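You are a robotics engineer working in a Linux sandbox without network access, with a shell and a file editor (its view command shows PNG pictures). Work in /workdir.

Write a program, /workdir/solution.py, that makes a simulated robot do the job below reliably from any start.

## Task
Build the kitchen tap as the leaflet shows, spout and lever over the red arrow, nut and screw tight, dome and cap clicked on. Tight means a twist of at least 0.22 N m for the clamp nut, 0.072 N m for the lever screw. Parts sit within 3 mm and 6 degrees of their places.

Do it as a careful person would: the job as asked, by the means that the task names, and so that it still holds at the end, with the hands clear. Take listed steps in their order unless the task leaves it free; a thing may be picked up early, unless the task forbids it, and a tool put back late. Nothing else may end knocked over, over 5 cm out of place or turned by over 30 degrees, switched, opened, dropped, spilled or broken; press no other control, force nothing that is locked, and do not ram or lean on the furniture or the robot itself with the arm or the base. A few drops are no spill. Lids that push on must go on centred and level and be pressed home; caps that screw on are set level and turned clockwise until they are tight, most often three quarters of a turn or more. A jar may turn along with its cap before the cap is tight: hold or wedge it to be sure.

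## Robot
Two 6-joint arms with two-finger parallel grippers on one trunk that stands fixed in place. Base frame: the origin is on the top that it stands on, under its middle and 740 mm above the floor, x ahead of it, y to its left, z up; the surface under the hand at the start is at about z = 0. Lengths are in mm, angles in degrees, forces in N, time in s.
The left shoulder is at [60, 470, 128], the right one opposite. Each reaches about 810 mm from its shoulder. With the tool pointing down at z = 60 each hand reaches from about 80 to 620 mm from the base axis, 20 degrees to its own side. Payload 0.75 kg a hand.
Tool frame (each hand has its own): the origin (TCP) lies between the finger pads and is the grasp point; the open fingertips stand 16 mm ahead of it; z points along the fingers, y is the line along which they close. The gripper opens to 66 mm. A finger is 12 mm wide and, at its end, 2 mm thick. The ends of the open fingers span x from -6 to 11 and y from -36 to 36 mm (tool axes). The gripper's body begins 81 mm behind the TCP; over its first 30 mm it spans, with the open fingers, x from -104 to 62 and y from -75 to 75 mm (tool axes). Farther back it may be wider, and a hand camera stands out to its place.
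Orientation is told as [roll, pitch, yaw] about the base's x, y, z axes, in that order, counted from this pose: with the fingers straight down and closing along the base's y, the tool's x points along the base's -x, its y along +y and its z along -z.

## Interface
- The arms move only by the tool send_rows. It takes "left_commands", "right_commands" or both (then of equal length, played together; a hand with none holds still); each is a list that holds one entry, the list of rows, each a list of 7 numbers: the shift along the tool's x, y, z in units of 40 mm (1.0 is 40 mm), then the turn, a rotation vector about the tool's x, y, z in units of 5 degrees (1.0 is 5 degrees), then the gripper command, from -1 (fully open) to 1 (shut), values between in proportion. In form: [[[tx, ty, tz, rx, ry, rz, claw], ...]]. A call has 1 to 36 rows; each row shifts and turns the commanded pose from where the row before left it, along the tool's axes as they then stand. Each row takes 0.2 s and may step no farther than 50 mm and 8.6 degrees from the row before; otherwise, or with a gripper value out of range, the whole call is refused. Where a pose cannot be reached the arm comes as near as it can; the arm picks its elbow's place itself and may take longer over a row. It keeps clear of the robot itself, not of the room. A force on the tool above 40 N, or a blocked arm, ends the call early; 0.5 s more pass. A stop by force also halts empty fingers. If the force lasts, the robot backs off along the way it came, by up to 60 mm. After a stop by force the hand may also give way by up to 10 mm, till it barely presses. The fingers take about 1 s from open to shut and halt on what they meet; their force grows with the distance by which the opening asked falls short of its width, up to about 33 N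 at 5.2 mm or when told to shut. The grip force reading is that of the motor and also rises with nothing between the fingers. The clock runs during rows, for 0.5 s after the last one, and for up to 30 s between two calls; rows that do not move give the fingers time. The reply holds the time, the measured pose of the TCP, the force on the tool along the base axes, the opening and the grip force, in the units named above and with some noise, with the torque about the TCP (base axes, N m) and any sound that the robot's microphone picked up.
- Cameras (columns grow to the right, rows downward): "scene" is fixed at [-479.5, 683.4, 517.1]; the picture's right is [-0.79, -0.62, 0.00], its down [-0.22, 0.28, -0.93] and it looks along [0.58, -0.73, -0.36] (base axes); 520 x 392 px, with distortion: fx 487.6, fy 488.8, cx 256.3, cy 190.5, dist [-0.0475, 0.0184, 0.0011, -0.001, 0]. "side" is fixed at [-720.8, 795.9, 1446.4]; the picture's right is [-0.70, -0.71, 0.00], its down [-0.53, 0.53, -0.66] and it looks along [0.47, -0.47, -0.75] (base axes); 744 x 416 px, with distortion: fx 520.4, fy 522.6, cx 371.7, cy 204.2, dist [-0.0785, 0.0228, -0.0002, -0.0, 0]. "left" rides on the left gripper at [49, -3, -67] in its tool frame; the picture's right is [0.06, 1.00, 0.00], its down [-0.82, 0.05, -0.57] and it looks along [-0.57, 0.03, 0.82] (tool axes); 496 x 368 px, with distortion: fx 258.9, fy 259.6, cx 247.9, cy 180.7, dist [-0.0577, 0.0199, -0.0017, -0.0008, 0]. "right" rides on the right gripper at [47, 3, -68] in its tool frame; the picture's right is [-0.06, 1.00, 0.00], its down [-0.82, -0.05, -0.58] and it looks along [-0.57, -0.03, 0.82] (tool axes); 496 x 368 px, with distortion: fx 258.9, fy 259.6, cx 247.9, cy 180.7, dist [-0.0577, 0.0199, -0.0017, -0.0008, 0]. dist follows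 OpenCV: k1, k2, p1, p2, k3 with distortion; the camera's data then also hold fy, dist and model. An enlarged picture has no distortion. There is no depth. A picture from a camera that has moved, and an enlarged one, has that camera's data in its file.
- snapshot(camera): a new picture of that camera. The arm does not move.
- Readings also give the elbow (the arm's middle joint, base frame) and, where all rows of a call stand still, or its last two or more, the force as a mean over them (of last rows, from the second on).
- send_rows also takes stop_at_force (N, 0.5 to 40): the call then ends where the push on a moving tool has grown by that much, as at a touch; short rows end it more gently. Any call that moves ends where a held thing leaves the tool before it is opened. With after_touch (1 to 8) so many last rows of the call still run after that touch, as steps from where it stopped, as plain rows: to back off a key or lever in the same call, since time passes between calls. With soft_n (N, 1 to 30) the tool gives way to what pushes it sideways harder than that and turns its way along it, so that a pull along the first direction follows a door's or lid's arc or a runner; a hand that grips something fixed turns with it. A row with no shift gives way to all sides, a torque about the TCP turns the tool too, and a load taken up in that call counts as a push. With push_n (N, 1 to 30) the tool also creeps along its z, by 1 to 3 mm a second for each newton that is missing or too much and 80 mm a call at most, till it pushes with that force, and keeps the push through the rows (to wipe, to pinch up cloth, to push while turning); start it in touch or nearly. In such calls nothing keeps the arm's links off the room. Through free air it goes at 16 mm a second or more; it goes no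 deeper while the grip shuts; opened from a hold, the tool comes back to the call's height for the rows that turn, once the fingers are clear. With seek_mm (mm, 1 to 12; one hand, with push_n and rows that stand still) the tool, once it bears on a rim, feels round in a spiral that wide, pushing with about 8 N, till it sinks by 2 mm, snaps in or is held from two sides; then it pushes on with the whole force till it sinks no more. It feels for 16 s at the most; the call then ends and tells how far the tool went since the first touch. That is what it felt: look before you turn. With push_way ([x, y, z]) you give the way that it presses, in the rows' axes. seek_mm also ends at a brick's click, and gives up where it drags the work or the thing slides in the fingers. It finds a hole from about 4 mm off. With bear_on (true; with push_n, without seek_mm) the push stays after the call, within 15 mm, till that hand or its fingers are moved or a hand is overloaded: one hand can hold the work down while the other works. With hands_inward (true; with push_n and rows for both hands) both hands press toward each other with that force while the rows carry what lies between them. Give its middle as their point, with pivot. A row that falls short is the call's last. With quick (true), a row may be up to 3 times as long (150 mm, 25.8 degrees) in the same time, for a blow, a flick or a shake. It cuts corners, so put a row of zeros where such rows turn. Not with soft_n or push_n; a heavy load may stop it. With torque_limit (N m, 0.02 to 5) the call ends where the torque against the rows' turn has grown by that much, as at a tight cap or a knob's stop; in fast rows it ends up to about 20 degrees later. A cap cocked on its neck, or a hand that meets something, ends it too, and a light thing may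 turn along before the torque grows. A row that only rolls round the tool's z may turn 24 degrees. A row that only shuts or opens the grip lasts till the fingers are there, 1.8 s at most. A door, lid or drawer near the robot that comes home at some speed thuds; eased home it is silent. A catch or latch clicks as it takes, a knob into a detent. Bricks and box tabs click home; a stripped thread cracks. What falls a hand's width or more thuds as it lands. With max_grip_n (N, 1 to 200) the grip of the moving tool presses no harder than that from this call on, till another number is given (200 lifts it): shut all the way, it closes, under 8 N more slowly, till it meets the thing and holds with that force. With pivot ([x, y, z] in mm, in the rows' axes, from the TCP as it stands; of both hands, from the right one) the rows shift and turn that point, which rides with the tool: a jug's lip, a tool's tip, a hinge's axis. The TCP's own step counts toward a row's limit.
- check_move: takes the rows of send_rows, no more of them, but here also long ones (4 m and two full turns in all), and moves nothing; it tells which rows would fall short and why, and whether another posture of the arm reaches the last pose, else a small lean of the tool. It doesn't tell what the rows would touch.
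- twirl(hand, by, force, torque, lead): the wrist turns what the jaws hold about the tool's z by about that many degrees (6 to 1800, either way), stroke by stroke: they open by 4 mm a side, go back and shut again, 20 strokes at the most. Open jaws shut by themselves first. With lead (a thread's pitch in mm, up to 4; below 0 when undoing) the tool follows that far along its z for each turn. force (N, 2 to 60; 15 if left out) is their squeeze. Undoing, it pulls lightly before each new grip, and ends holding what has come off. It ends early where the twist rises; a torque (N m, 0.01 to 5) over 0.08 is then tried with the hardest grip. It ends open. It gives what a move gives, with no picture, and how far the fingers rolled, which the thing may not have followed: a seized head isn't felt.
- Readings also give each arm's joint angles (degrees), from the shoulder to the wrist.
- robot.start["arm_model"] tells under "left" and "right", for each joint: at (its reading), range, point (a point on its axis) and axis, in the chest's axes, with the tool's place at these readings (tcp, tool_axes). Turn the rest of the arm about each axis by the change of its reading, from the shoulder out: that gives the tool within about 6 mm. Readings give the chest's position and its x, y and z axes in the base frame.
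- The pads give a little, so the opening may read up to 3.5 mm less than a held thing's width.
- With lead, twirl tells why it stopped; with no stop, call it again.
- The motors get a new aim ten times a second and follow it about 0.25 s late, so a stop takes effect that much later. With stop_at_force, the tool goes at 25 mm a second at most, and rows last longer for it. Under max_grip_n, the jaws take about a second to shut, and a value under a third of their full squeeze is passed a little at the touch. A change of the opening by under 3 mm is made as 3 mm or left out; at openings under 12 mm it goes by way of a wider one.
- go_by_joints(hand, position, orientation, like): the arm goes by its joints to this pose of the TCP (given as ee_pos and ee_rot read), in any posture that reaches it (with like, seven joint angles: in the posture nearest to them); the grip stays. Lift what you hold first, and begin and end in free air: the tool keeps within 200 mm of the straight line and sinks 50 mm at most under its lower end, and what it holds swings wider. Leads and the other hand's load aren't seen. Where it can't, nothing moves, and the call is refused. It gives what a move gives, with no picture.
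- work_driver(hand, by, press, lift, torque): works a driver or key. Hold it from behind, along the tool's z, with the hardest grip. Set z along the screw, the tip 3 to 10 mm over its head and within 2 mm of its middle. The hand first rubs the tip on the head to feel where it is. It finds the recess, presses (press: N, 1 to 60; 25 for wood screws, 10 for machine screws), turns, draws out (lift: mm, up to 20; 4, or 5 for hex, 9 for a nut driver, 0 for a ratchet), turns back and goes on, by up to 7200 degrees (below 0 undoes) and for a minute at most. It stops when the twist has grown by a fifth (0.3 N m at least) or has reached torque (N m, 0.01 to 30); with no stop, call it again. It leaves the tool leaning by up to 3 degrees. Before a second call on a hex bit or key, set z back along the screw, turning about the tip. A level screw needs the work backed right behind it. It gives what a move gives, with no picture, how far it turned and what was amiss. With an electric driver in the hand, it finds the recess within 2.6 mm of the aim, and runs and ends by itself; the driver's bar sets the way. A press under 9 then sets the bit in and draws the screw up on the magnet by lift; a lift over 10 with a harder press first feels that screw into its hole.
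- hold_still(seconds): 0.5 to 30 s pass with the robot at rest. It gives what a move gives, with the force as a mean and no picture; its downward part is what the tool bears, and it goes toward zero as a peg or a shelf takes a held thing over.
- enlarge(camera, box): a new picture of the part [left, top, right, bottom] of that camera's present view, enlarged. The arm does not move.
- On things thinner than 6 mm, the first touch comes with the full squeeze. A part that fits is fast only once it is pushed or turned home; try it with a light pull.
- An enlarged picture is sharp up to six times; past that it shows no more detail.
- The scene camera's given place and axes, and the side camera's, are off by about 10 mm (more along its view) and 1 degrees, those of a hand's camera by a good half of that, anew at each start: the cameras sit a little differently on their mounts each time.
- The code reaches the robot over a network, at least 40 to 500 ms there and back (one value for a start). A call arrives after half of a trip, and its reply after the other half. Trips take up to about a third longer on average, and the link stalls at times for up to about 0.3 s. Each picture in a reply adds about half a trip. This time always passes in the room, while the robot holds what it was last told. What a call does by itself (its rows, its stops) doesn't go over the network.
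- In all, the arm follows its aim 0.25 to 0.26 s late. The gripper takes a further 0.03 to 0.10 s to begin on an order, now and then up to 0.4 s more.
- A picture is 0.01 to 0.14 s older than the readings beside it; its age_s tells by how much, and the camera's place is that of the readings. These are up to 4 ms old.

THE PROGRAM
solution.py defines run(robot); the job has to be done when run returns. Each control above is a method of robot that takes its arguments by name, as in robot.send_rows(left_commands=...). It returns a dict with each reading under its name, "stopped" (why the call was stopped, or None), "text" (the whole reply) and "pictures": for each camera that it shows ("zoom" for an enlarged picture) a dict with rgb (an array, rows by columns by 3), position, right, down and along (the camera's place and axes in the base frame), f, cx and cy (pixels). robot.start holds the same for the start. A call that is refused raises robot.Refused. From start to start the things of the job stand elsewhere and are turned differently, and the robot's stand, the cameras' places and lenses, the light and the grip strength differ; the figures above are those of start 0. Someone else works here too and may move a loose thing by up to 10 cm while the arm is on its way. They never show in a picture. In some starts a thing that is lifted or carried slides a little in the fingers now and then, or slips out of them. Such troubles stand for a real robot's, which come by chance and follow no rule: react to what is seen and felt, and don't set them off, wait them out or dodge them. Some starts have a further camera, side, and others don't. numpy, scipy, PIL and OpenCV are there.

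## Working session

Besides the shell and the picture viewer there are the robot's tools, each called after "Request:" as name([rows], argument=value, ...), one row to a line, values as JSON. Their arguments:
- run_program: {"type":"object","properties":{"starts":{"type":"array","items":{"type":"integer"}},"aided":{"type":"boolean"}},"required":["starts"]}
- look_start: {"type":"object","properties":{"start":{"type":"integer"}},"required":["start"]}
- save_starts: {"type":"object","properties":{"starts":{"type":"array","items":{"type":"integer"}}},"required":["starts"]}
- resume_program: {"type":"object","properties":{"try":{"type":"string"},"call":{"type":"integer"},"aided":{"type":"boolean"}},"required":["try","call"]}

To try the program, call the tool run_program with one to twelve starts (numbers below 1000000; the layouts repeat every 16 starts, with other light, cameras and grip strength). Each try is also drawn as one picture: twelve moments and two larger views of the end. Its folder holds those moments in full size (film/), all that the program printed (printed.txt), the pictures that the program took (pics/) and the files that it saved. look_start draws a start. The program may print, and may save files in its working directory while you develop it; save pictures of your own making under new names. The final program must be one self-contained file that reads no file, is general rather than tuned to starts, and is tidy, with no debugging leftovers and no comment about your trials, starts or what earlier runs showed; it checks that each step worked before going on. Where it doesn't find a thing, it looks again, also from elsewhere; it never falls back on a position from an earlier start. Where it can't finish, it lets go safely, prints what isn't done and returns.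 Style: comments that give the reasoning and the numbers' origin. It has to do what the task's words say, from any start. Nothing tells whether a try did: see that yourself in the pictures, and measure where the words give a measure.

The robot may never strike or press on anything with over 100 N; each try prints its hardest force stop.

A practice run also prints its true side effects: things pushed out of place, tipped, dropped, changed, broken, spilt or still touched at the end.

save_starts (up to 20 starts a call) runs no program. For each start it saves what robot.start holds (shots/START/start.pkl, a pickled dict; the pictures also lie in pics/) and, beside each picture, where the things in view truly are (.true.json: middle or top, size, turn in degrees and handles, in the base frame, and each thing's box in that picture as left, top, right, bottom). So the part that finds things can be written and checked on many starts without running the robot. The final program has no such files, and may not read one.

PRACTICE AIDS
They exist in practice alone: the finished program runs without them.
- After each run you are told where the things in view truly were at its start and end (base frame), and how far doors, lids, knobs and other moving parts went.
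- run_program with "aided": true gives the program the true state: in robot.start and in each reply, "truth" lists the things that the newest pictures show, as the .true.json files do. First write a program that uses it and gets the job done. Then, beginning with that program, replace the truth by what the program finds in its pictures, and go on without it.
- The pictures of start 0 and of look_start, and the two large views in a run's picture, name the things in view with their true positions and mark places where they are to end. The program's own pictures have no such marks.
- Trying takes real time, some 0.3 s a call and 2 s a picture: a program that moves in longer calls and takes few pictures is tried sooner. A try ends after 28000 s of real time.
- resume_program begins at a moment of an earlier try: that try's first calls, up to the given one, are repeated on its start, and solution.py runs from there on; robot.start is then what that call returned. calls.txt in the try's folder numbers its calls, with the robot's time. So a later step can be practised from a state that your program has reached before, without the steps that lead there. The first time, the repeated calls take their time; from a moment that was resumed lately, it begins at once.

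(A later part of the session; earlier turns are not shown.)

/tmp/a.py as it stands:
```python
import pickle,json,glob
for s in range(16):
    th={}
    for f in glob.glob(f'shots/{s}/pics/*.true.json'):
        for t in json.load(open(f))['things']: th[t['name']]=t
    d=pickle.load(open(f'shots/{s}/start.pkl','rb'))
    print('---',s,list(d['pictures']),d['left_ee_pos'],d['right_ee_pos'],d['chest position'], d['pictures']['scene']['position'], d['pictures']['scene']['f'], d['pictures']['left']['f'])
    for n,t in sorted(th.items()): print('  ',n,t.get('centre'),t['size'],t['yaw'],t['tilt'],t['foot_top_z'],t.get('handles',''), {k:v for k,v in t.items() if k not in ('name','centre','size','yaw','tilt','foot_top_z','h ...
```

View /workdir/v/m15.png

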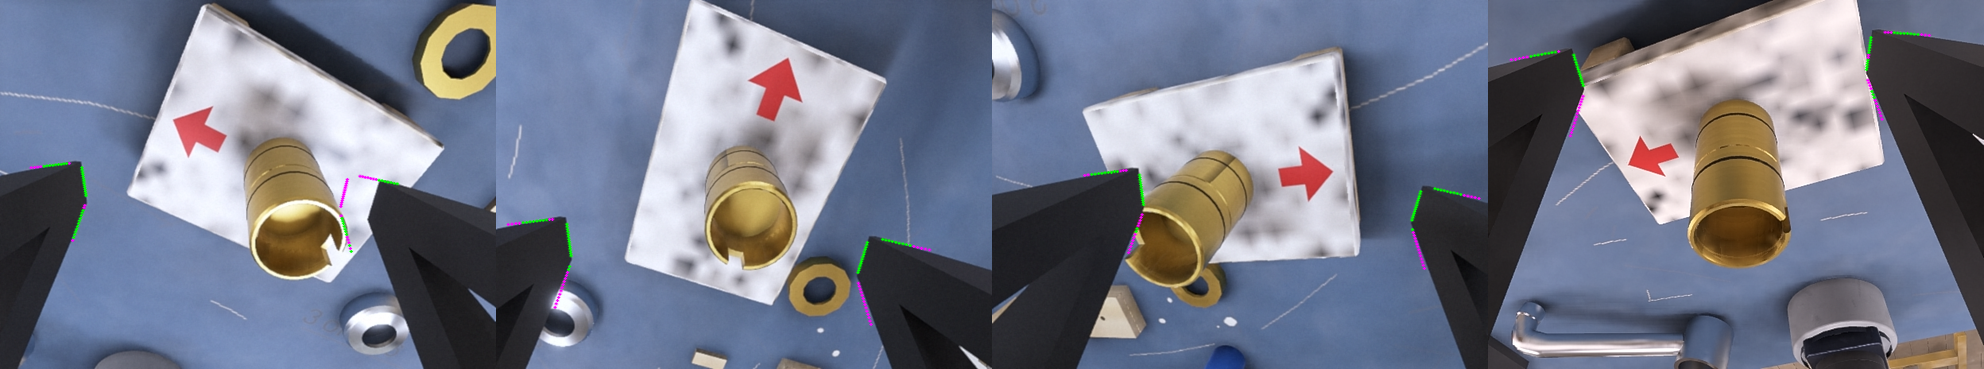

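View /workdir/start0/pics/000_scene.png

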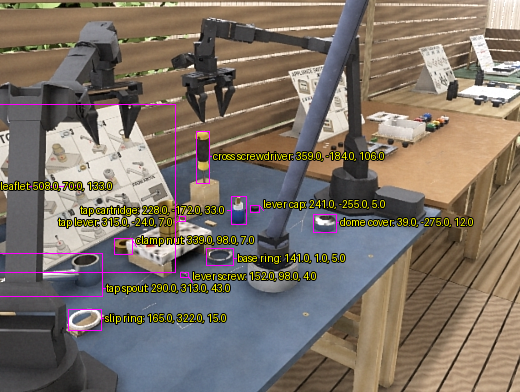

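```bash
cd /workdir && cat dev/base0.py dev/e2.py dev/e5.py; cat mont.py; ls v; ls runs/004_start15/pics | head -80
```

```text
import numpy as np, pickle, time, cv2
from scipy.spatial.transform import Rotation as Rot
R0=np.diag([-1.,1.,-1.])
def rpy(r): return Rot.from_euler('xyz',r,degrees=True).as_matrix()@R0
def Rz(a): return Rot.from_euler('z',a,degrees=True).as_matrix()
def Ry(a): return Rot.from_euler('y',a,degrees=True).as_matrix()
def Rx(a): return Rot.from_euler('x',a,degrees=True).as_matrix()
def ori(yaw,pitch=0): return Rz(yaw)@Ry(pitch)@R0
class Log:
    def __init__(s,robot):
        s.r=robot; s.start=robot.start; s.Refused=robot.Refused; s.L=[]; s.n=0
        s.add('start',{},robot.start)
    def add(s,name,kw,r):
        q={k:v for k,v in r.items() if k!='pictures'}
        q['pictures']={c:{k:v for k,v in p.items() if k!='rgb'} for c,p in r.get('pictures',{}).items()}
        if q['pictures']:
            q['pic']=s.n; s.n+=1
        s.L.append((name,kw,q))
    def note(s,*a): s.L.append(('note',a,{}))
    def __getattr__(s,name):
        def f(**kw):
            r=getattr(s.r,name)(**kw); s.add(name,kw,r); return r
        return f
    def save(s): pickle.dump(s.L,open('log.pkl','wb'))
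class Chain:
    J=[0,1,3,4,5,6]
    def __init__(s,start,side):
        m=start['arm_model'][side]; A=np.array(start['chest axes']).T; c=np.array(start['chest position'])
        s.at=np.array(m['at'])[s.J]; s.lim=np.array(m['range'])[s.J]
        s.pt=np.array(m['point'])[s.J]@A.T+c; ax=np.array(m['axis'])[s.J]@A.T; s.ax=ax/np.linalg.norm(ax,axis=1)[:,None]
        s.p0=A@m['tcp']+c; s.R0=Rot.from_matrix(A@np.array(m['tool_axes']).T).as_matrix()
    def fk(s,q):
        R=np.eye(3); t=np.zeros(3); ax=[]; pt=[]
        for i in range(6):
            ax.append(R@s.ax[i]); pt.append(R@s.pt[i]+t)
            Q=cv2.Rodrigues(s.ax[i]*np.radians(q[i]-s.at[i]))[0]
            t=t+R@(s.pt[i]-Q@s.pt[i]); R=R@Q
        p=R@s.p0+t; ax=np.array(ax)
        return p,R@s.R0,np.vstack([np.cross(ax,p-np.array(pt)).T*np.pi/180,ax.T])
    def ik(s,p,R,q):
        q=np.array(q,float)
        for i in range(60):
            a,B,J=s.fk(q); e=np.r_[p-a,np.degrees(cv2.Rodrigues(R@B.T)[0].ravel())]
            if np.abs(e).max()<1e-3: return q
            d=np.linalg.solve(J.T@J+1e-4*np.eye(6),J.T@e); q+=d*min(1,15/np.abs(d).max())
        return None
    def margin(s,q): return -99 if q is None else min((q-s.lim[:,0]).min(),(s.lim[:,1]-q).min())
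class Arm:
    def __init__(s,robot,side):
        s.robot=robot; s.side=side; s.ch=Chain(robot.start,side); s.read(robot.start); s.cp=s.p.copy(); s.cR=s.R.copy(); s.claw=-1
    def read(s,r):
        s.r=r; s.p=np.array(r[s.side+'_ee_pos']); s.R=rpy(r[s.side+'_ee_rot']); s.q=np.array(r[s.side+'_joint angles'])[Chain.J]; s.F=np.array(r[s.side+'_force']); s.w=r[s.side+'_width']
    def rows(s,p,R,step=40,ang=8):
        rv=Rot.from_matrix(s.cR.T@R).as_rotvec(); d=np.array(p)-s.cp
        n=max(1,int(np.ceil(max(np.linalg.norm(d)/step,np.degrees(np.linalg.norm(rv))/ang))))
        out=[]; dR=Rot.from_rotvec(rv/n).as_matrix(); Rc=s.cR
        for i in range(n):
            out.append([*(Rc.T@d/n/40),*(np.degrees(rv)/n/5),s.claw]); Rc=Rc@dR
        s.cp=np.array(p,float); s.cR=R.copy()
        return [[float(x) for x in r] for r in out]
    def send(s,rows,**kw):
        for i in range(0,len(rows),36):
            r=s.robot.send_rows(**{s.side+'_commands':[rows[i:i+36]]},**kw); s.read(r)
            ex=[l for l in r['text'].split('\n') if not l.startswith(('left_','right_','chest','clock','stops so')) and 'joints allow' not in l]
            if ex: print('  >>',ex)
            if r['stopped'] or 'out of reach' in r['text']: print('STOP',r['stopped']); s.cp=s.p.copy(); s.cR=s.R.copy(); break
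        return r
    def go(s,p,R=None,step=40,ang=8,still=0,**kw):
        R=s.cR if R is None else R
        return s.send(s.rows(p,R,step,ang)+[[0]*6+[s.claw]]*still,**kw)
    def err(s): return np.round(s.p-s.cp,1), np.round(Rot.from_matrix(s.R@s.cR.T).as_rotvec(degrees=True),1)
    def show(s,t=''): print(t,s.side,'p',s.p,'err',*s.err(),'F',s.F,'w',s.w,'q',s.q)
def proj(pic,P):
    d=np.array(P)-pic['position']; x=d@pic['right']/(d@pic['along']); y=d@pic['down']/(d@pic['along'])
    return np.array([pic['cx']+pic['f']*x,pic['cy']+pic['f']*y])
def truth(r): return {t['name']:t for t in r.get('truth',[])}
def run(robot):
    robot=Log(robot)
    np.set_printoptions(precision=2,suppress=True,linewidth=200)
    try: main(robot)
    finally: robot.save()

def box(u,hw,hh):
    b=[u[0]-hw,u[1]-hh,u[0]+hw,u[1]+hh]
    return [int(np.clip(v,0,m)) for v,m in zip(b,[496,368,496,368])]
def main(robot):
    L=Arm(robot,'left'); R=Arm(robot,'right')
    R.go([200,-150,300],ori(90,-55)); R.show()
    L.go([200,200,300],ori(-90)); 
    for yaw,cl in [(-90,-1),(-90,1),(0,-1)]:
        L.claw=cl; L.go([200,200,270],ori(yaw),still=6); L.show()
        pic=robot.snapshot(camera='right')['pictures']['right']
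        robot.enlarge(camera='right',box=box(proj(pic,L.p+[0,0,90]),125,93))
        robot.enlarge(camera='right',box=box(proj(pic,L.p+[0,0,10]),50,37))
    L.go([200,200,120],ori(0))
    for cl in [-1,-0.3,0.4,1]:
        L.claw=cl; L.go(L.cp,still=6); L.show()
        robot.snapshot(camera='left')
        robot.enlarge(camera='left',box=[130,60,370,238])
def main(robot):
    L=Arm(robot,'left'); R=Arm(robot,'right')
    R.go([200,-350,300],ori(0))
    Q=ori(-64); rad=Rz(-64)
    f=open('o.txt','w')
    def e(P): return np.round(rad.T@(L.p-P),1)
    def show(t,P): print(t,e(P),'cmd',np.round(rad.T@(L.cp-P),1),'F',np.round(rad.T@L.F,0),'rot',np.round(rad.T@Rot.from_matrix(L.R@Q.T).as_rotvec(degrees=True),1),L.r['clock'],file=f)
    P=np.array([275,30,190.])
    L.go(P+[0,0,30],Q); show('a',P)
    r=robot.go_by_joints(hand='left',position=[275,30,220],orientation=[0,0,-64],like=L.r['left_joint angles']); L.read(r); show('joints',P); print(r['text'][-300:],file=f)
    L.go(P); show('arr',P)
    for ax in (1,0):
        for sg in (1,-1,1,-1):
            o=[e(P)[ax]]
            for A in (1,1.5,2,2.5,3,3.5):
                d=rad[:,ax]*A*sg
                L.send(L.rows(P+d,Q)+L.rows(P+d,Q)+L.rows(P,Q)); o.append(e(P)[ax])
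            print('pulse',ax,sg,np.array(o),e(P),file=f)
    rng=np.random.default_rng(0)
    for i in range(10):
        P=np.array([275,30,190.])+rng.uniform(-4,4,3)
        L.go(P); a=e(P); rr=[]
        for k,A in enumerate(np.linspace(4,0.5,14)):
            rr+=L.rows(P+rad@[1,1,0]*A*(-1)**k,Q)
        L.send(rr+L.rows(P,Q)); print('degauss',a,e(P),file=f)
    for i in range(10):
        P=np.array([275,30,190.])+rng.uniform(-4,4,3)
        L.go(P); a=e(P); rr=[]; q=L.ch.ik(P,Q,L.q)
        for k,A in enumerate(np.linspace(1,0.1,14)):
            rr+=L.rows(*L.ch.fk(q+np.array([.5,3,-1.5,1,-1,.5])*A*(-1)**k)[:2])
        L.send(rr+L.rows(P,Q)); show(f'jdegauss {a}',P)
import sys,cv2,numpy as np
def mont(files,out,cols=4,scale=1.0,rot=False,label=True):
    ims=[]
    for f in files:
        im=cv2.imread(f) if isinstance(f,str) else f
        if rot: im=im[::-1,::-1].copy()
        if scale!=1: im=cv2.resize(im,None,fx=scale,fy=scale,interpolation=cv2.INTER_AREA if scale<1 else cv2.INTER_CUBIC)
        if label and isinstance(f,str): cv2.putText(im,f.split('/')[-1][:-4],(3,14),0,0.45,(0,0,255),1)
        ims.append(im)
    h=max(i.shape[0] for i in ims); w=max(i.shape[1] for i in ims)
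    cols=min(cols,len(ims))
    rows=(len(ims)+cols-1)//cols
    o=np.zeros((rows*h,cols*w,3),np.uint8)
    for k,i in enumerate(ims): o[k//cols*h:k//cols*h+i.shape[0],k%cols*w:k%cols*w+i.shape[1]]=i
    cv2.imwrite(out,o)
if __name__=='__main__':
    a=sys.argv[1:]
    mont(a[3:],a[0],int(a[1]),abs(float(a[2])),float(a[2])<0)
all_left.png
all_right.png
all_scene.png
all_side.png
m.png
m15.png
m2.png
m9.png
000_left.json
000_left.png
000_right.json
000_right.png
000_scene.json
000_scene.png
000_side.json
000_side.png
006_left.json
006_left.png
007_zoom.json
007_zoom.png
012_left.json
012_left.png
013_zoom.json
013_zoom.png
018_left.json
018_left.png
019_zoom.json
019_zoom.png
024_left.json
024_left.png
025_zoom.json
025_zoom.png
029_left.json
029_left.png
030_zoom.json
030_zoom.png
035_left.json
035_left.png
036_zoom.json
036_zoom.png
041_left.json
041_left.png
042_zoom.json
042_zoom.png
047_left.json
047_left.png
048_zoom.json
048_zoom.png
055_right.json
055_right.png
056_zoom.json
056_zoom.png
061_right.json
061_right.png
062_zoom.json
062_zoom.png
067_right.json
067_right.png
068_zoom.json
068_zoom.png
073_right.json
073_right.png
074_zoom.json
074_zoom.png
079_right.json
079_right.png
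080_zoom.json
080_zoom.png
085_right.json
085_right.png
086_zoom.json
086_zoom.png
091_right.json
091_right.png
092_zoom.json
092_zoom.png
097_right.json
097_right.png
098_zoom.json
098_zoom.png
103_right.json
103_right.png
104_zoom.json
104_zoom.png
109_right.json
109_right.png
110_zoom.json
110_zoom.png
```

```bash
cd /workdir && python3 mont.py v/m.png 4 1 $(ls runs/004_start15/pics/*zoom.png | head -20)
```

```text
(no output)
```

View /workdir/v/m.png

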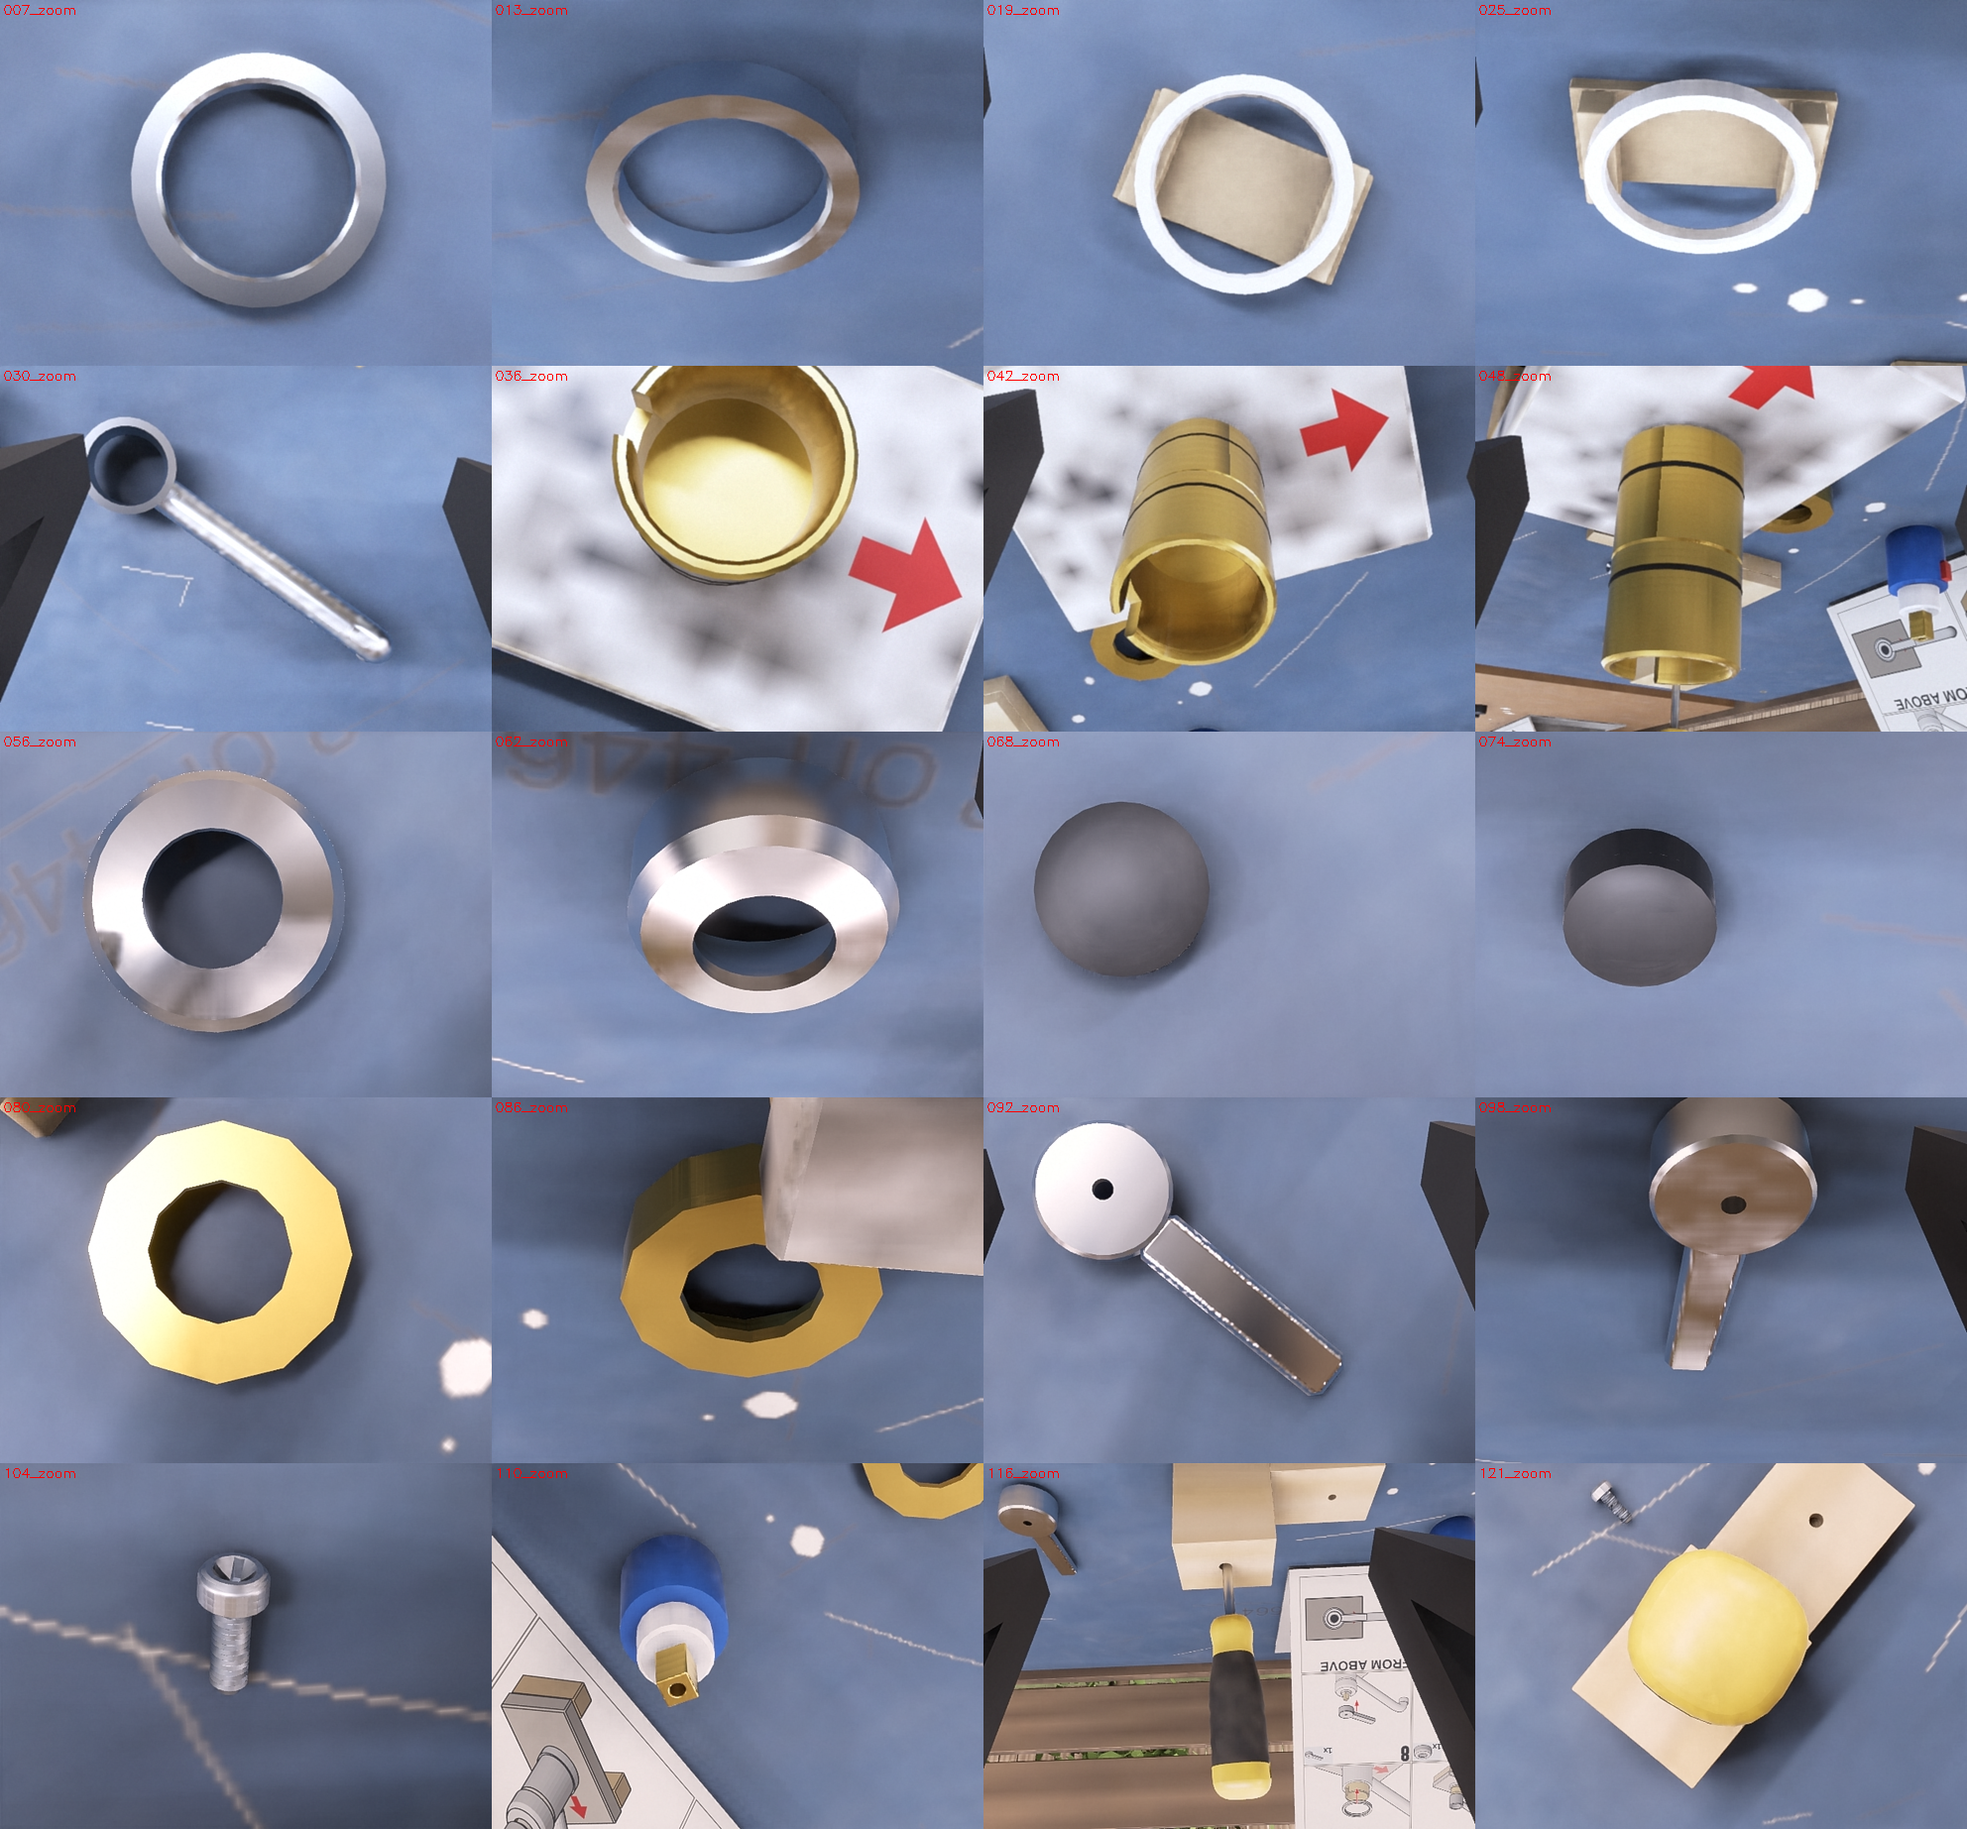

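```bash
cd /workdir && ls runs/003_start15/pics runs/002_start15/pics | grep png; python3 /tmp/a.py | head -150
```

```text
000_left.png
000_right.png
000_scene.png
000_side.png
001_zoom.png
002_zoom.png
003_zoom.png
004_zoom.png
005_zoom.png
006_zoom.png
007_zoom.png
008_zoom.png
009_zoom.png
010_zoom.png
011_zoom.png
012_zoom.png
013_zoom.png
014_left.png
000_left.png
000_right.png
000_scene.png
000_side.png
046_left.png
047_zoom.png
052_left.png
053_zoom.png
058_left.png
--- 0 ['scene', 'right', 'left', 'side'] [339.6, 103.2, 266.5] [309.7, -172.6, 267.5] [0.0, 0.1, 128.0] [-479.5  683.4  517.1] 487.6 258.9
   base ring [141.0, 1.0, 5.0] [54.0, 54.0, 10.0] -170.0 0 [0.0, 10.0]  {}
   clamp nut [339.0, 98.0, 7.0] [47.0, 47.0, 14.0] 77.0 0 [0.0, 14.0]  {}
   cross screwdriver [359.0, -184.0, 106.0] [204.0, 34.0, 31.0] 92.0 88 [4.0, 209.0] [[360.0, -187.0, 163.0]] {}
   dome cover [39.0, -275.0, 12.0] [54.0, 54.0, 25.0] 120.0 0 [0.0, 25.0]  {}
   leaflet [508.0, 70.0, 133.0] [420.0, 193.0, 265.0] -84.0 0 [0.0, 265.0]  {}
   lever cap [241.0, -255.0, 5.0] [22.0, 22.0, 10.0] 145.0 0 [0.0, 11.0]  {}
   lever screw [152.0, 98.0, 4.0] [9.0, 9.0, 18.0] -6.0 79 [-3.0, 10.0]  {}
   slip ring [165.0, 322.0, 15.0] [50.0, 50.0, 5.0] -89.0 0 [12.0, 17.0]  {}
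   tap cartridge [228.0, -172.0, 33.0] [38.0, 35.0, 66.0] -131.0 0 [0.0, 66.0]  {}
   tap lever [315.0, -24.0, 7.0] [103.0, 37.0, 18.0] -67.0 6 [-7.0, 22.0]  {}
   tap spout [290.0, 313.0, 43.0] [216.0, 50.0, 85.0] -90.0 0 [0.0, 86.0]  {}
--- 1 ['scene', 'right', 'left', 'side'] [263.8, 122.3, 303.8] [329.7, -130.4, 267.4] [0.2, -0.1, 127.9] [-417.  -563.9  536.8] 481.1 258.9
   base ring [449.0, 60.0, 5.0] [54.0, 54.0, 10.0] -21.0 0 [0.0, 10.0]  {}
   clamp nut [355.0, -299.0, 7.0] [47.0, 47.0, 14.0] -101.0 0 [0.0, 14.0]  {}
   cross screwdriver [459.0, -184.0, 106.0] [204.0, 34.0, 31.0] 92.0 88 [4.0, 209.0] [[460.0, -187.0, 163.0]] {}
   dome cover [86.0, -201.0, 12.0] [54.0, 54.0, 25.0] 132.0 0 [0.0, 25.0]  {}
   leaflet [651.0, 108.0, 133.0] [420.0, 193.0, 265.0] -91.0 0 [0.0, 265.0]  {}
   lever cap [319.0, -86.0, 5.0] [22.0, 22.0, 10.0] -43.0 0 [0.0, 11.0]  {}
   lever screw [198.0, -181.0, 3.0] [9.0, 9.0, 18.0] -96.0 80 [-4.0, 11.0]  {}
   slip ring [265.0, 320.0, 15.0] [50.0, 50.0, 5.0] -90.0 0 [12.0, 17.0]  {}
   tap cartridge [244.0, -265.0, 33.0] [38.0, 35.0, 66.0] 59.0 0 [0.0, 66.0]  {}
   tap lever [430.0, -74.0, 7.0] [103.0, 37.0, 18.0] 36.0 6 [-7.0, 22.0]  {}
   tap spout [414.0, 252.0, 28.0] [216.0, 50.0, 85.0] 42.0 14 [-39.0, 95.0]  {}
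--- 2 ['scene', 'right', 'left', 'side'] [319.3, 154.4, 267.4] [305.1, -179.7, 267.3] [0.1, -0.1, 128.0] [-613.5  818.   642.1] 505.6 258.9
   base ring [159.0, 105.0, 5.0] [54.0, 54.0, 10.0] 6.0 0 [0.0, 10.0]  {}
   clamp nut [383.0, -225.0, 7.0] [47.0, 47.0, 14.0] 61.0 0 [0.0, 14.0]  {}
   cross screwdriver [459.0, -185.0, 106.0] [204.0, 34.0, 31.0] 92.0 88 [4.0, 209.0] [[459.0, -187.0, 163.0]] {}
   dome cover [211.0, -181.0, 12.0] [54.0, 54.0, 25.0] -175.0 0 [0.0, 25.0]  {}
   leaflet [625.0, 129.0, 133.0] [420.0, 193.0, 265.0] -84.0 0 [0.0, 265.0]  {}
   lever cap [455.0, -282.0, 5.0] [22.0, 22.0, 10.0] 128.0 0 [0.0, 11.0]  {}
   lever screw [300.0, 176.0, 4.0] [9.0, 9.0, 18.0] 25.0 79 [-3.0, 10.0]  {}
   slip ring [265.0, 320.0, 15.0] [50.0, 50.0, 5.0] -90.0 0 [12.0, 17.0]  {}
   tap cartridge [409.0, -65.0, 33.0] [38.0, 35.0, 66.0] 70.0 0 [0.0, 66.0]  {}
   tap lever [295.0, -122.0, 7.0] [103.0, 37.0, 18.0] 66.0 6 [-7.0, 22.0]  {}
   tap spout [444.0, 126.0, 28.0] [216.0, 50.0, 85.0] -96.0 14 [-39.0, 95.0]  {}
--- 3 ['scene', 'right', 'left', 'side'] [285.5, 54.5, 266.7] [302.4, -185.3, 267.9] [0.1, 0.1, 128.0] [ 423.3 -802.3  451.7] 486.4 258.9
   base ring [215.0, -122.0, 5.0] [54.0, 54.0, 10.0] -74.0 0 [0.0, 10.0]  {}
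   clamp nut [261.0, -264.0, 7.0] [47.0, 47.0, 14.0] -49.0 0 [0.0, 14.0]  {}
   cross screwdriver [409.0, -235.0, 106.0] [204.0, 34.0, 31.0] 92.0 88 [4.0, 209.0] [[409.0, -237.0, 163.0]] {}
   dome cover [159.0, -267.0, 12.0] [54.0, 54.0, 25.0] 29.0 0 [0.0, 25.0]  {}
   leaflet [606.0, 102.0, 133.0] [420.0, 193.0, 265.0] -91.0 0 [0.0, 265.0]  {}
   lever cap [173.0, -32.0, 5.0] [22.0, 22.0, 10.0] -104.0 0 [0.0, 11.0]  {}
   lever screw [459.0, -76.0, 3.0] [9.0, 9.0, 18.0] -22.0 80 [-4.0, 11.0]  {}
   slip ring [215.0, 270.0, 15.0] [50.0, 50.0, 5.0] -90.0 0 [12.0, 17.0]  {}
   tap cartridge [496.0, -186.0, 33.0] [38.0, 35.0, 66.0] -130.0 0 [0.0, 66.0]  {}
   tap lever [361.0, -100.0, 7.0] [103.0, 37.0, 18.0] -176.0 6 [-7.0, 22.0]  {}
   tap spout [373.0, 119.0, 28.0] [216.0, 50.0, 85.0] 158.0 14 [-39.0, 95.0]  {}
--- 4 ['scene', 'right', 'left', 'side'] [312.5, 168.2, 266.8] [317.2, -159.4, 292.3] [-0.0, -0.0, 128.0] [-479.6  655.3  425.6] 445.7 258.9
   base ring [98.0, 230.0, 5.0] [54.0, 54.0, 10.0] 92.0 0 [0.0, 10.0]  {}
   clamp nut [149.0, -127.0, 7.0] [47.0, 47.0, 14.0] -101.0 0 [0.0, 14.0]  {}
   cross screwdriver [409.0, -235.0, 106.0] [204.0, 34.0, 31.0] 92.0 88 [4.0, 209.0] [[409.0, -237.0, 163.0]] {}
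   dome cover [57.0, -249.0, 12.0] [54.0, 54.0, 25.0] 126.0 0 [0.0, 25.0]  {}
   leaflet [611.0, 69.0, 133.0] [420.0, 193.0, 265.0] -86.0 0 [0.0, 265.0]  {}
   lever cap [369.0, -105.0, 5.0] [22.0, 22.0, 10.0] 169.0 0 [0.0, 11.0]  {}
   slip ring [215.0, 270.0, 15.0] [50.0, 50.0, 5.0] -90.0 0 [12.0, 17.0]  {}
   tap cartridge [193.0, 91.0, 33.0] [38.0, 35.0, 66.0] -93.0 0 [0.0, 66.0]  {}
   tap lever [295.0, -158.0, 9.0] [103.0, 37.0, 18.0] 119.0 0 [0.0, 18.0]  {}
   tap spout [349.0, 307.0, 28.0] [216.0, 50.0, 85.0] -32.0 14 [-39.0, 95.0]  {}
--- 5 ['scene', 'right', 'left', 'side'] [341.8, 96.3, 267.2] [323.8, -143.3, 266.5] [0.0, 0.2, 128.1] [ 145.4 1213.1  505.3] 505.6 258.9
   base ring [145.0, 248.0, 5.0] [54.0, 54.0, 10.0] -130.0 0 [0.0, 10.0]  {}
   clamp nut [446.0, -4.0, 7.0] [47.0, 47.0, 14.0] 159.0 0 [0.0, 14.0]  {}
   cross screwdriver [459.0, -234.0, 106.0] [204.0, 34.0, 31.0] 92.0 88 [4.0, 209.0] [[460.0, -237.0, 163.0]] {}
   dome cover [195.0, -57.0, 12.0] [54.0, 54.0, 25.0] 98.0 0 [0.0, 25.0]  {}
   leaflet [638.0, 114.0, 133.0] [420.0, 193.0, 265.0] -97.0 0 [0.0, 265.0]  {}
   lever cap [204.0, -339.0, 5.0] [22.0, 22.0, 10.0] -2.0 0 [0.0, 11.0]  {}
   slip ring [265.0, 270.0, 15.0] [50.0, 50.0, 5.0] -90.0 0 [12.0, 17.0]  {}
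   tap cartridge [255.0, -250.0, 33.0] [38.0, 35.0, 66.0] -59.0 0 [0.0, 66.0]  {}
   tap lever [383.0, -240.0, 7.0] [103.0, 37.0, 18.0] 83.0 6 [-7.0, 22.0]  {}
   tap spout [409.0, 275.0, 43.0] [216.0, 50.0, 85.0] -77.0 0 [0.0, 86.0]  {}
--- 6 ['scene', 'right', 'left', 'side'] [319.2, 152.7, 268.3] [329.7, -129.5, 266.0] [-0.1, 0.1, 128.0] [-300.7 1500.6  717.6] 505.6 258.9
   base ring [119.0, 128.0, 5.0] [54.0, 54.0, 10.0] -37.0 0 [0.0, 10.0]  {}
   clamp nut [416.0, -362.0, 7.0] [47.0, 47.0, 14.0] 153.0 0 [0.0, 14.0]  {}
   cross screwdriver [459.0, -184.0, 106.0] [204.0, 34.0, 31.0] 92.0 88 [4.0, 209.0] [[460.0, -187.0, 163.0]] {}
   dome cover [568.0, -224.0, 12.0] [54.0, 54.0, 25.0] -119.0 0 [0.0, 25.0]  {}
   leaflet [616.0, 127.0, 133.0] [420.0, 193.0, 265.0] -96.0 0 [0.0, 265.0]  {}
   lever cap [330.0, 178.0, 5.0] [22.0, 22.0, 10.0] -17.0 0 [0.0, 11.0]  {}
   lever screw [276.0, 205.0, 3.0] [9.0, 9.0, 18.0] 160.0 80 [-4.0, 11.0]  {}
   slip ring [270.0, 320.0, 15.0] [50.0, 50.0, 5.0] -88.0 0 [12.0, 17.0]  {}
   tap cartridge [250.0, -169.0, 33.0] [38.0, 35.0, 66.0] 174.0 0 [0.0, 66.0]  {}
   tap lever [90.0, -310.0, 7.0] [103.0, 37.0, 18.0] -64.0 6 [-7.0, 22.0]  {}
   tap spout [425.0, 263.0, 28.0] [216.0, 50.0, 85.0] -81.0 14 [-39.0, 95.0]  {}
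--- 7 ['scene', 'right', 'left', 'side'] [264.4, 121.0, 292.5] [335.2, -115.4, 266.3] [0.1, 0.0, 128.0] [ 218.5 -843.3  493.6] 441.1 258.9
   base ring [422.0, 100.0, 5.0] [54.0, 54.0, 10.0] 107.0 0 [0.0, 10.0]  {}
   clamp nut [276.0, -249.0, 7.0] [47.0, 47.0, 14.0] 71.0 0 [0.0, 14.0]  {}
   cross screwdriver [409.0, -235.0, 106.0] [204.0, 34.0, 31.0] 92.0 88 [4.0, 209.0] [[409.0, -237.0, 163.0]] {}
   dome cover [145.0, -238.0, 12.0] [54.0, 54.0, 25.0] -166.0 0 [0.0, 25.0]  {}
   leaflet [588.0, 155.0, 133.0] [420.0, 193.0, 265.0] -86.0 0 [0.0, 265.0]  {}
   lever cap [399.0, -21.0, 5.0] [22.0, 22.0, 10.0] 118.0 0 [0.0, 11.0]  {}
   lever screw [429.0, -336.0, 3.0] [9.0, 9.0, 18.0] 94.0 80 [-4.0, 11.0]  {}
   slip ring [215.0, 270.0, 15.0] [50.0, 50.0, 5.0] -90.0 0 [12.0, 17.0]  {}
   tap cartridge [117.0, -25.0, 33.0] [38.0, 35.0, 66.0] -177.0 0 [0.0, 66.0]  {}
   tap lever [497.0, -147.0, 7.0] [103.0, 37.0, 18.0] 73.0 6 [-7.0, 22.0]  {}
   tap spout [340.0, 263.0, 43.0] [216.0, 50.0, 85.0] -90.0 0 [0.0, 86.0]  {}
--- 8 ['scene', 'right', 'left', 'side'] [282.1, 68.9, 266.7] [306.5, -177.9, 267.3] [0.1, 0.1, 128.1] [ 356.1 -920.1  418. ] 434.3 258.9
   base ring [185.0, 371.0, 5.0] [54.0, 54.0, 10.0] -116.0 0 [0.0, 10.0]  {}
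   clamp nut [282.0, -297.0, 7.0] [47.0, 47.0, 14.0] -177.0 0 [0.0, 14.0]  {}
   cross screwdriver [409.0, -234.0, 106.0] [204.0, 34.0, 31.0] 92.0 88 [4.0, 209.0] [[410.0, -237.0, 163.0]] {}
   dome cover [118.0, -218.0, 12.0] [54.0, 54.0, 25.0] -14.0 0 [0.0, 25.0]  {}
   leaflet [577.0, 125.0, 133.0] [420.0, 193.0, 265.0] -81.0 0 [0.0, 265.0]  {}
   lever cap [222.0, -132.0, 5.0] [22.0, 22.0, 10.0] 86.0 0 [0.0, 11.0]  {}
   lever screw [276.0, -121.0, 3.0] [9.0, 9.0, 18.0] -121.0 80 [-4.0, 11.0]  {}
   slip ring [215.0, 270.0, 15.0] [50.0, 50.0, 5.0] -90.0 0 [12.0, 17.0]  {}
   tap cartridge [161.0, 48.0, 33.0] [38.0, 35.0, 66.0] 1.0 0 [0.0, 66.0]  {}
   tap lever [264.0, -418.0, 7.0] [103.0, 37.0, 18.0] 121.0 6 [-7.0, 22.0]  {}
   tap spout [333.0, 209.0, 28.0] [216.0, 50.0, 85.0] 90.0 14 [-39.0, 95.0]  {}
--- 9 ['scene', 'right', 'left', 'side'] [303.2, 184.3, 267.7] [281.8, -67.8, 266.9] [-0.0, 0.1, 128.1] [481.4 859.  512.7] 439.3 258.9
   base ring [292.0, 344.0, 5.0] [54.0, 54.0, 10.0] -173.0 0 [0.0, 10.0]  {}
   clamp nut [175.0, -65.0, 7.0] [47.0, 47.0, 14.0] -102.0 0 [0.0, 14.0]  {}
   cross screwdriver [409.0, -185.0, 106.0] [204.0, 34.0, 31.0] 92.0 88 [4.0, 209.0] [[409.0, -187.0, 163.0]] {}
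   dome cover [155.0, -220.0, 12.0] [54.0, 54.0, 25.0] 180.0 0 [0.0, 25.0]  {}
   leaflet [550.0, 299.0, 133.0] [420.0, 193.0, 265.0] -81.0 0 [0.0, 265.0]  {}
   lever cap [493.0, -64.0, 5.0] [22.0, 22.0, 10.0] -9.0 0 [0.0, 11.0]  {}
   lever screw [113.0, 9.0, 3.0] [9.0, 9.0, 18.0] -95.0 80 [-4.0, 11.0]  {}
   slip ring [210.0, 318.0, 15.0] [50.0, 50.0, 5.0] -96.0 0 [12.0, 17.0]  {}
   tap cartridge [132.0, 116.0, 33.0] [38.0, 35.0, 66.0] 13.0 0 [0.0, 66.0]  {}
   tap lever [260.0, -263.0, 7.0] [103.0, 37.0, 18.0] 161.0 6 [-7.0, 22.0]  {}
   tap spout [343.0, 174.0, 28.0] [216.0, 50.0, 85.0] 99.0 14 [-39.0, 95.0]  {}
--- 10 ['scene', 'right', 'left', 'side'] [338.5, 104.9, 267.2] [294.8, -197.3, 298.5] [0.2, -0.1, 128.0] [  451.  -1229.2   602.5] 505.6 258.9
   base ring [82.0, 176.0, 5.0] [54.0, 54.0, 10.0] -64.0 0 [0.0, 10.0]  {}
   clamp nut [72.0, -114.0, 7.0] [47.0, 47.0, 14.0] 96.0 0 [0.0, 14.0]  {}
   cross screwdriver [409.0, -234.0, 106.0] [204.0, 34.0, 31.0] 92.0 88 [4.0, 209.0] [[410.0, -237.0, 163.0]] {}
   dome cover [503.0, -299.0, 12.0] [54.0, 54.0, 25.0] -162.0 0 [0.0, 25.0]  {}
   leaflet [606.0, 30.0, 133.0] [420.0, 193.0, 265.0] -93.0 0 [0.0, 265.0]  {}
   lever cap [357.0, -112.0, 5.0] [22.0, 22.0, 10.0] -165.0 0 [0.0, 11.0]  {}
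   lever screw [306.0, -267.0, 3.0] [9.0, 9.0, 18.0] -46.0 80 [-4.0, 11.0]  {}
   slip ring [215.0, 270.0, 15.0] [50.0, 50.0, 5.0] -90.0 0 [12.0, 17.0]  {}
   tap cartridge [303.0, -216.0, 33.0] [38.0, 35.0, 66.0] 23.0 0 [0.0, 66.0]  {}
   tap lever [49.0, -270.0, 7.0] [103.0, 37.0, 18.0] -100.0 6 [-7.0, 22.0]  {}
   tap spout [417.0, 39.0, 28.0] [216.0, 50.0, 85.0] 97.0 14 [-39.0, 95.0]  {}
--- 11 ['scene', 'right', 'left', 'side'] [294.1, 198.4, 267.7] [341.8, -94.2, 265.7] [0.0, -0.1, 128.0] [ 519.2 -760.4  549.9] 423.5 258.9
   base ring [137.0, 196.0, 5.0] [54.0, 54.0, 10.0] 18.0 0 [0.0, 10.0]  {}
   clamp nut [341.0, 22.0, 7.0] [47.0, 47.0, 14.0] 124.0 0 [0.0, 14.0]  {}
   cross screwdriver [359.0, -184.0, 106.0] [204.0, 34.0, 31.0] 92.0 88 [4.0, 209.0] [[360.0, -187.0, 163.0]] {}
   dome cover [100.0, -11.0, 12.0] [54.0, 54.0, 25.0] -22.0 0 [0.0, 25.0]  {}
   leaflet [531.0, 196.0, 133.0] [420.0, 193.0, 265.0] -84.0 0 [0.0, 265.0]  {}
   lever cap [520.0, -71.0, 5.0] [22.0, 22.0, 10.0] -133.0 0 [0.0, 11.0]  {}
   lever screw [448.0, -108.0, 3.0] [9.0, 9.0, 18.0] 2.0 80 [-4.0, 11.0]  {}
   slip ring [165.0, 320.0, 15.0] [50.0, 50.0, 5.0] -90.0 0 [12.0, 17.0]  {}
   tap cartridge [328.0, 216.0, 33.0] [38.0, 35.0, 66.0] -160.0 0 [0.0, 66.0]  {}
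   tap lever [94.0, -293.0, 7.0] [103.0, 37.0, 18.0] 159.0 6 [-7.0, 22.0]  {}
   tap spout [280.0, 373.0, 43.0] [216.0, 50.0, 85.0] -114.0 16 [-12.0, 97.0]  {}
--- 12 ['scene', 'right', 'left', 'side'] [321.2, 151.0, 267.9] [332.7, -122.9, 266.8] [-0.2, -0.0, 128.0] [-433.8  515.3  554.1] 505.6 258.9
   base ring [155.0, 192.0, 5.0] [54.0, 54.0, 10.0] 0.0 0 [0.0, 10.0]  {}
   clamp nut [366.0, -356.0, 7.0] [47.0, 47.0, 14.0] -152.0 0 [0.0, 14.0]  {}
   cross screwdriver [409.0, -234.0, 106.0] [204.0, 34.0, 31.0] 92.0 88 [4.0, 209.0] [[410.0, -237.0, 163.0]] {}
   dome cover [217.0, -118.0, 12.0] [54.0, 54.0, 25.0] 3.0 0 [0.0, 25.0]  {}
   leaflet [596.0, 130.0, 133.0] [420.0, 193.0, 265.0] -83.0 0 [0.0, 265.0]  {}
   lever cap [345.0, -255.0, 5.0] [22.0, 22.0, 10.0] -147.0 0 [0.0, 11.0]  {}
   lever screw [195.0, -7.0, 3.0] [9.0, 9.0, 18.0] 70.0 80 [-4.0, 11.0]  {}
```

```bash
cd /workdir && python3 /tmp/a.py | tail -n +151 | grep -v -e leaflet -e driver | cut -c1-90; python3 mont.py v/m.png 4 -1 runs/002_start15/pics/00[1-9]_zoom.png runs/002_start15/pics/01[0-2]_zoom.png
```

```text
   slip ring [215.0, 270.0, 15.0] [50.0, 50.0, 5.0] -90.0 0 [12.0, 17.0]  {}
   tap cartridge [426.0, 117.0, 33.0] [38.0, 35.0, 66.0] 22.0 0 [0.0, 66.0]  {}
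   tap lever [397.0, -16.0, 7.0] [103.0, 37.0, 18.0] 29.0 6 [-7.0, 22.0]  {}
   tap spout [340.0, 263.0, 43.0] [216.0, 50.0, 85.0] -90.0 0 [0.0, 86.0]  {}
--- 13 ['scene', 'right', 'left', 'side'] [327.2, 137.0, 267.5] [310.2, -172.0, 267.8] [0.
   base ring [297.0, 250.0, 5.0] [54.0, 54.0, 10.0] 124.0 0 [0.0, 10.0]  {}
   clamp nut [513.0, -104.0, 7.0] [47.0, 47.0, 14.0] -47.0 0 [0.0, 14.0]  {}
   dome cover [168.0, -186.0, 12.0] [54.0, 54.0, 25.0] 150.0 0 [0.0, 25.0]  {}
   lever cap [224.0, -369.0, 5.0] [22.0, 22.0, 10.0] -132.0 0 [0.0, 11.0]  {}
   lever screw [190.0, 36.0, 3.0] [9.0, 9.0, 18.0] -28.0 80 [-4.0, 11.0]  {}
   slip ring [215.0, 270.0, 15.0] [50.0, 50.0, 5.0] -90.0 0 [12.0, 17.0]  {}
   tap cartridge [483.0, -234.0, 33.0] [38.0, 35.0, 66.0] 167.0 0 [0.0, 66.0]  {}
   tap lever [298.0, -121.0, 9.0] [103.0, 37.0, 18.0] 133.0 0 [0.0, 18.0]  {}
   tap spout [400.0, 134.0, 28.0] [216.0, 50.0, 85.0] 97.0 14 [-39.0, 95.0]  {}
--- 14 ['scene', 'right', 'left', 'side'] [340.1, 100.6, 266.6] [314.5, -162.3, 267.6] [-0
   base ring [154.0, 236.0, 5.0] [54.0, 54.0, 10.0] -32.0 0 [0.0, 10.0]  {}
   clamp nut [359.0, 25.0, 7.0] [47.0, 47.0, 14.0] -128.0 0 [0.0, 14.0]  {}
   dome cover [246.0, -144.0, 12.0] [54.0, 54.0, 25.0] -114.0 0 [0.0, 25.0]  {}
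   lever cap [402.0, -53.0, 5.0] [22.0, 22.0, 10.0] -5.0 0 [0.0, 11.0]  {}
   lever screw [469.0, -13.0, 3.0] [9.0, 9.0, 18.0] 173.0 80 [-4.0, 11.0]  {}
   slip ring [215.0, 270.0, 15.0] [50.0, 50.0, 5.0] -90.0 0 [12.0, 17.0]  {}
   tap cartridge [166.0, -90.0, 33.0] [38.0, 35.0, 66.0] 78.0 0 [0.0, 66.0]  {}
   tap lever [317.0, -387.0, 7.0] [103.0, 37.0, 18.0] 74.0 6 [-7.0, 22.0]  {}
   tap spout [400.0, 183.0, 28.0] [216.0, 50.0, 85.0] 83.0 14 [-39.0, 95.0]  {}
--- 15 ['scene', 'right', 'left', 'side'] [286.7, 48.1, 266.9] [310.0, -281.5, 329.1] [-0.
   base ring [379.0, 204.0, 5.0] [54.0, 54.0, 10.0] 154.0 0 [0.0, 10.0]  {}
   clamp nut [377.0, -58.0, 7.0] [47.0, 47.0, 14.0] -143.0 0 [0.0, 14.0]  {}
   dome cover [184.0, -150.0, 12.0] [54.0, 54.0, 25.0] -42.0 0 [0.0, 25.0]  {}
   lever cap [218.0, -428.0, 5.0] [22.0, 22.0, 10.0] -45.0 0 [0.0, 11.0]  {}
   lever screw [345.0, -210.0, 3.0] [9.0, 9.0, 18.0] -63.0 80 [-4.0, 11.0]  {}
   slip ring [215.0, 270.0, 15.0] [50.0, 50.0, 5.0] -90.0 0 [12.0, 17.0]  {}
   tap cartridge [476.0, -57.0, 33.0] [38.0, 35.0, 66.0] 79.0 0 [0.0, 66.0]  {}
   tap lever [452.0, -377.0, 7.0] [103.0, 37.0, 18.0] 178.0 6 [-7.0, 22.0]  {}
   tap spout [63.0, 210.0, 28.0] [216.0, 50.0, 85.0] -124.0 14 [-39.0, 95.0]  {}
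```

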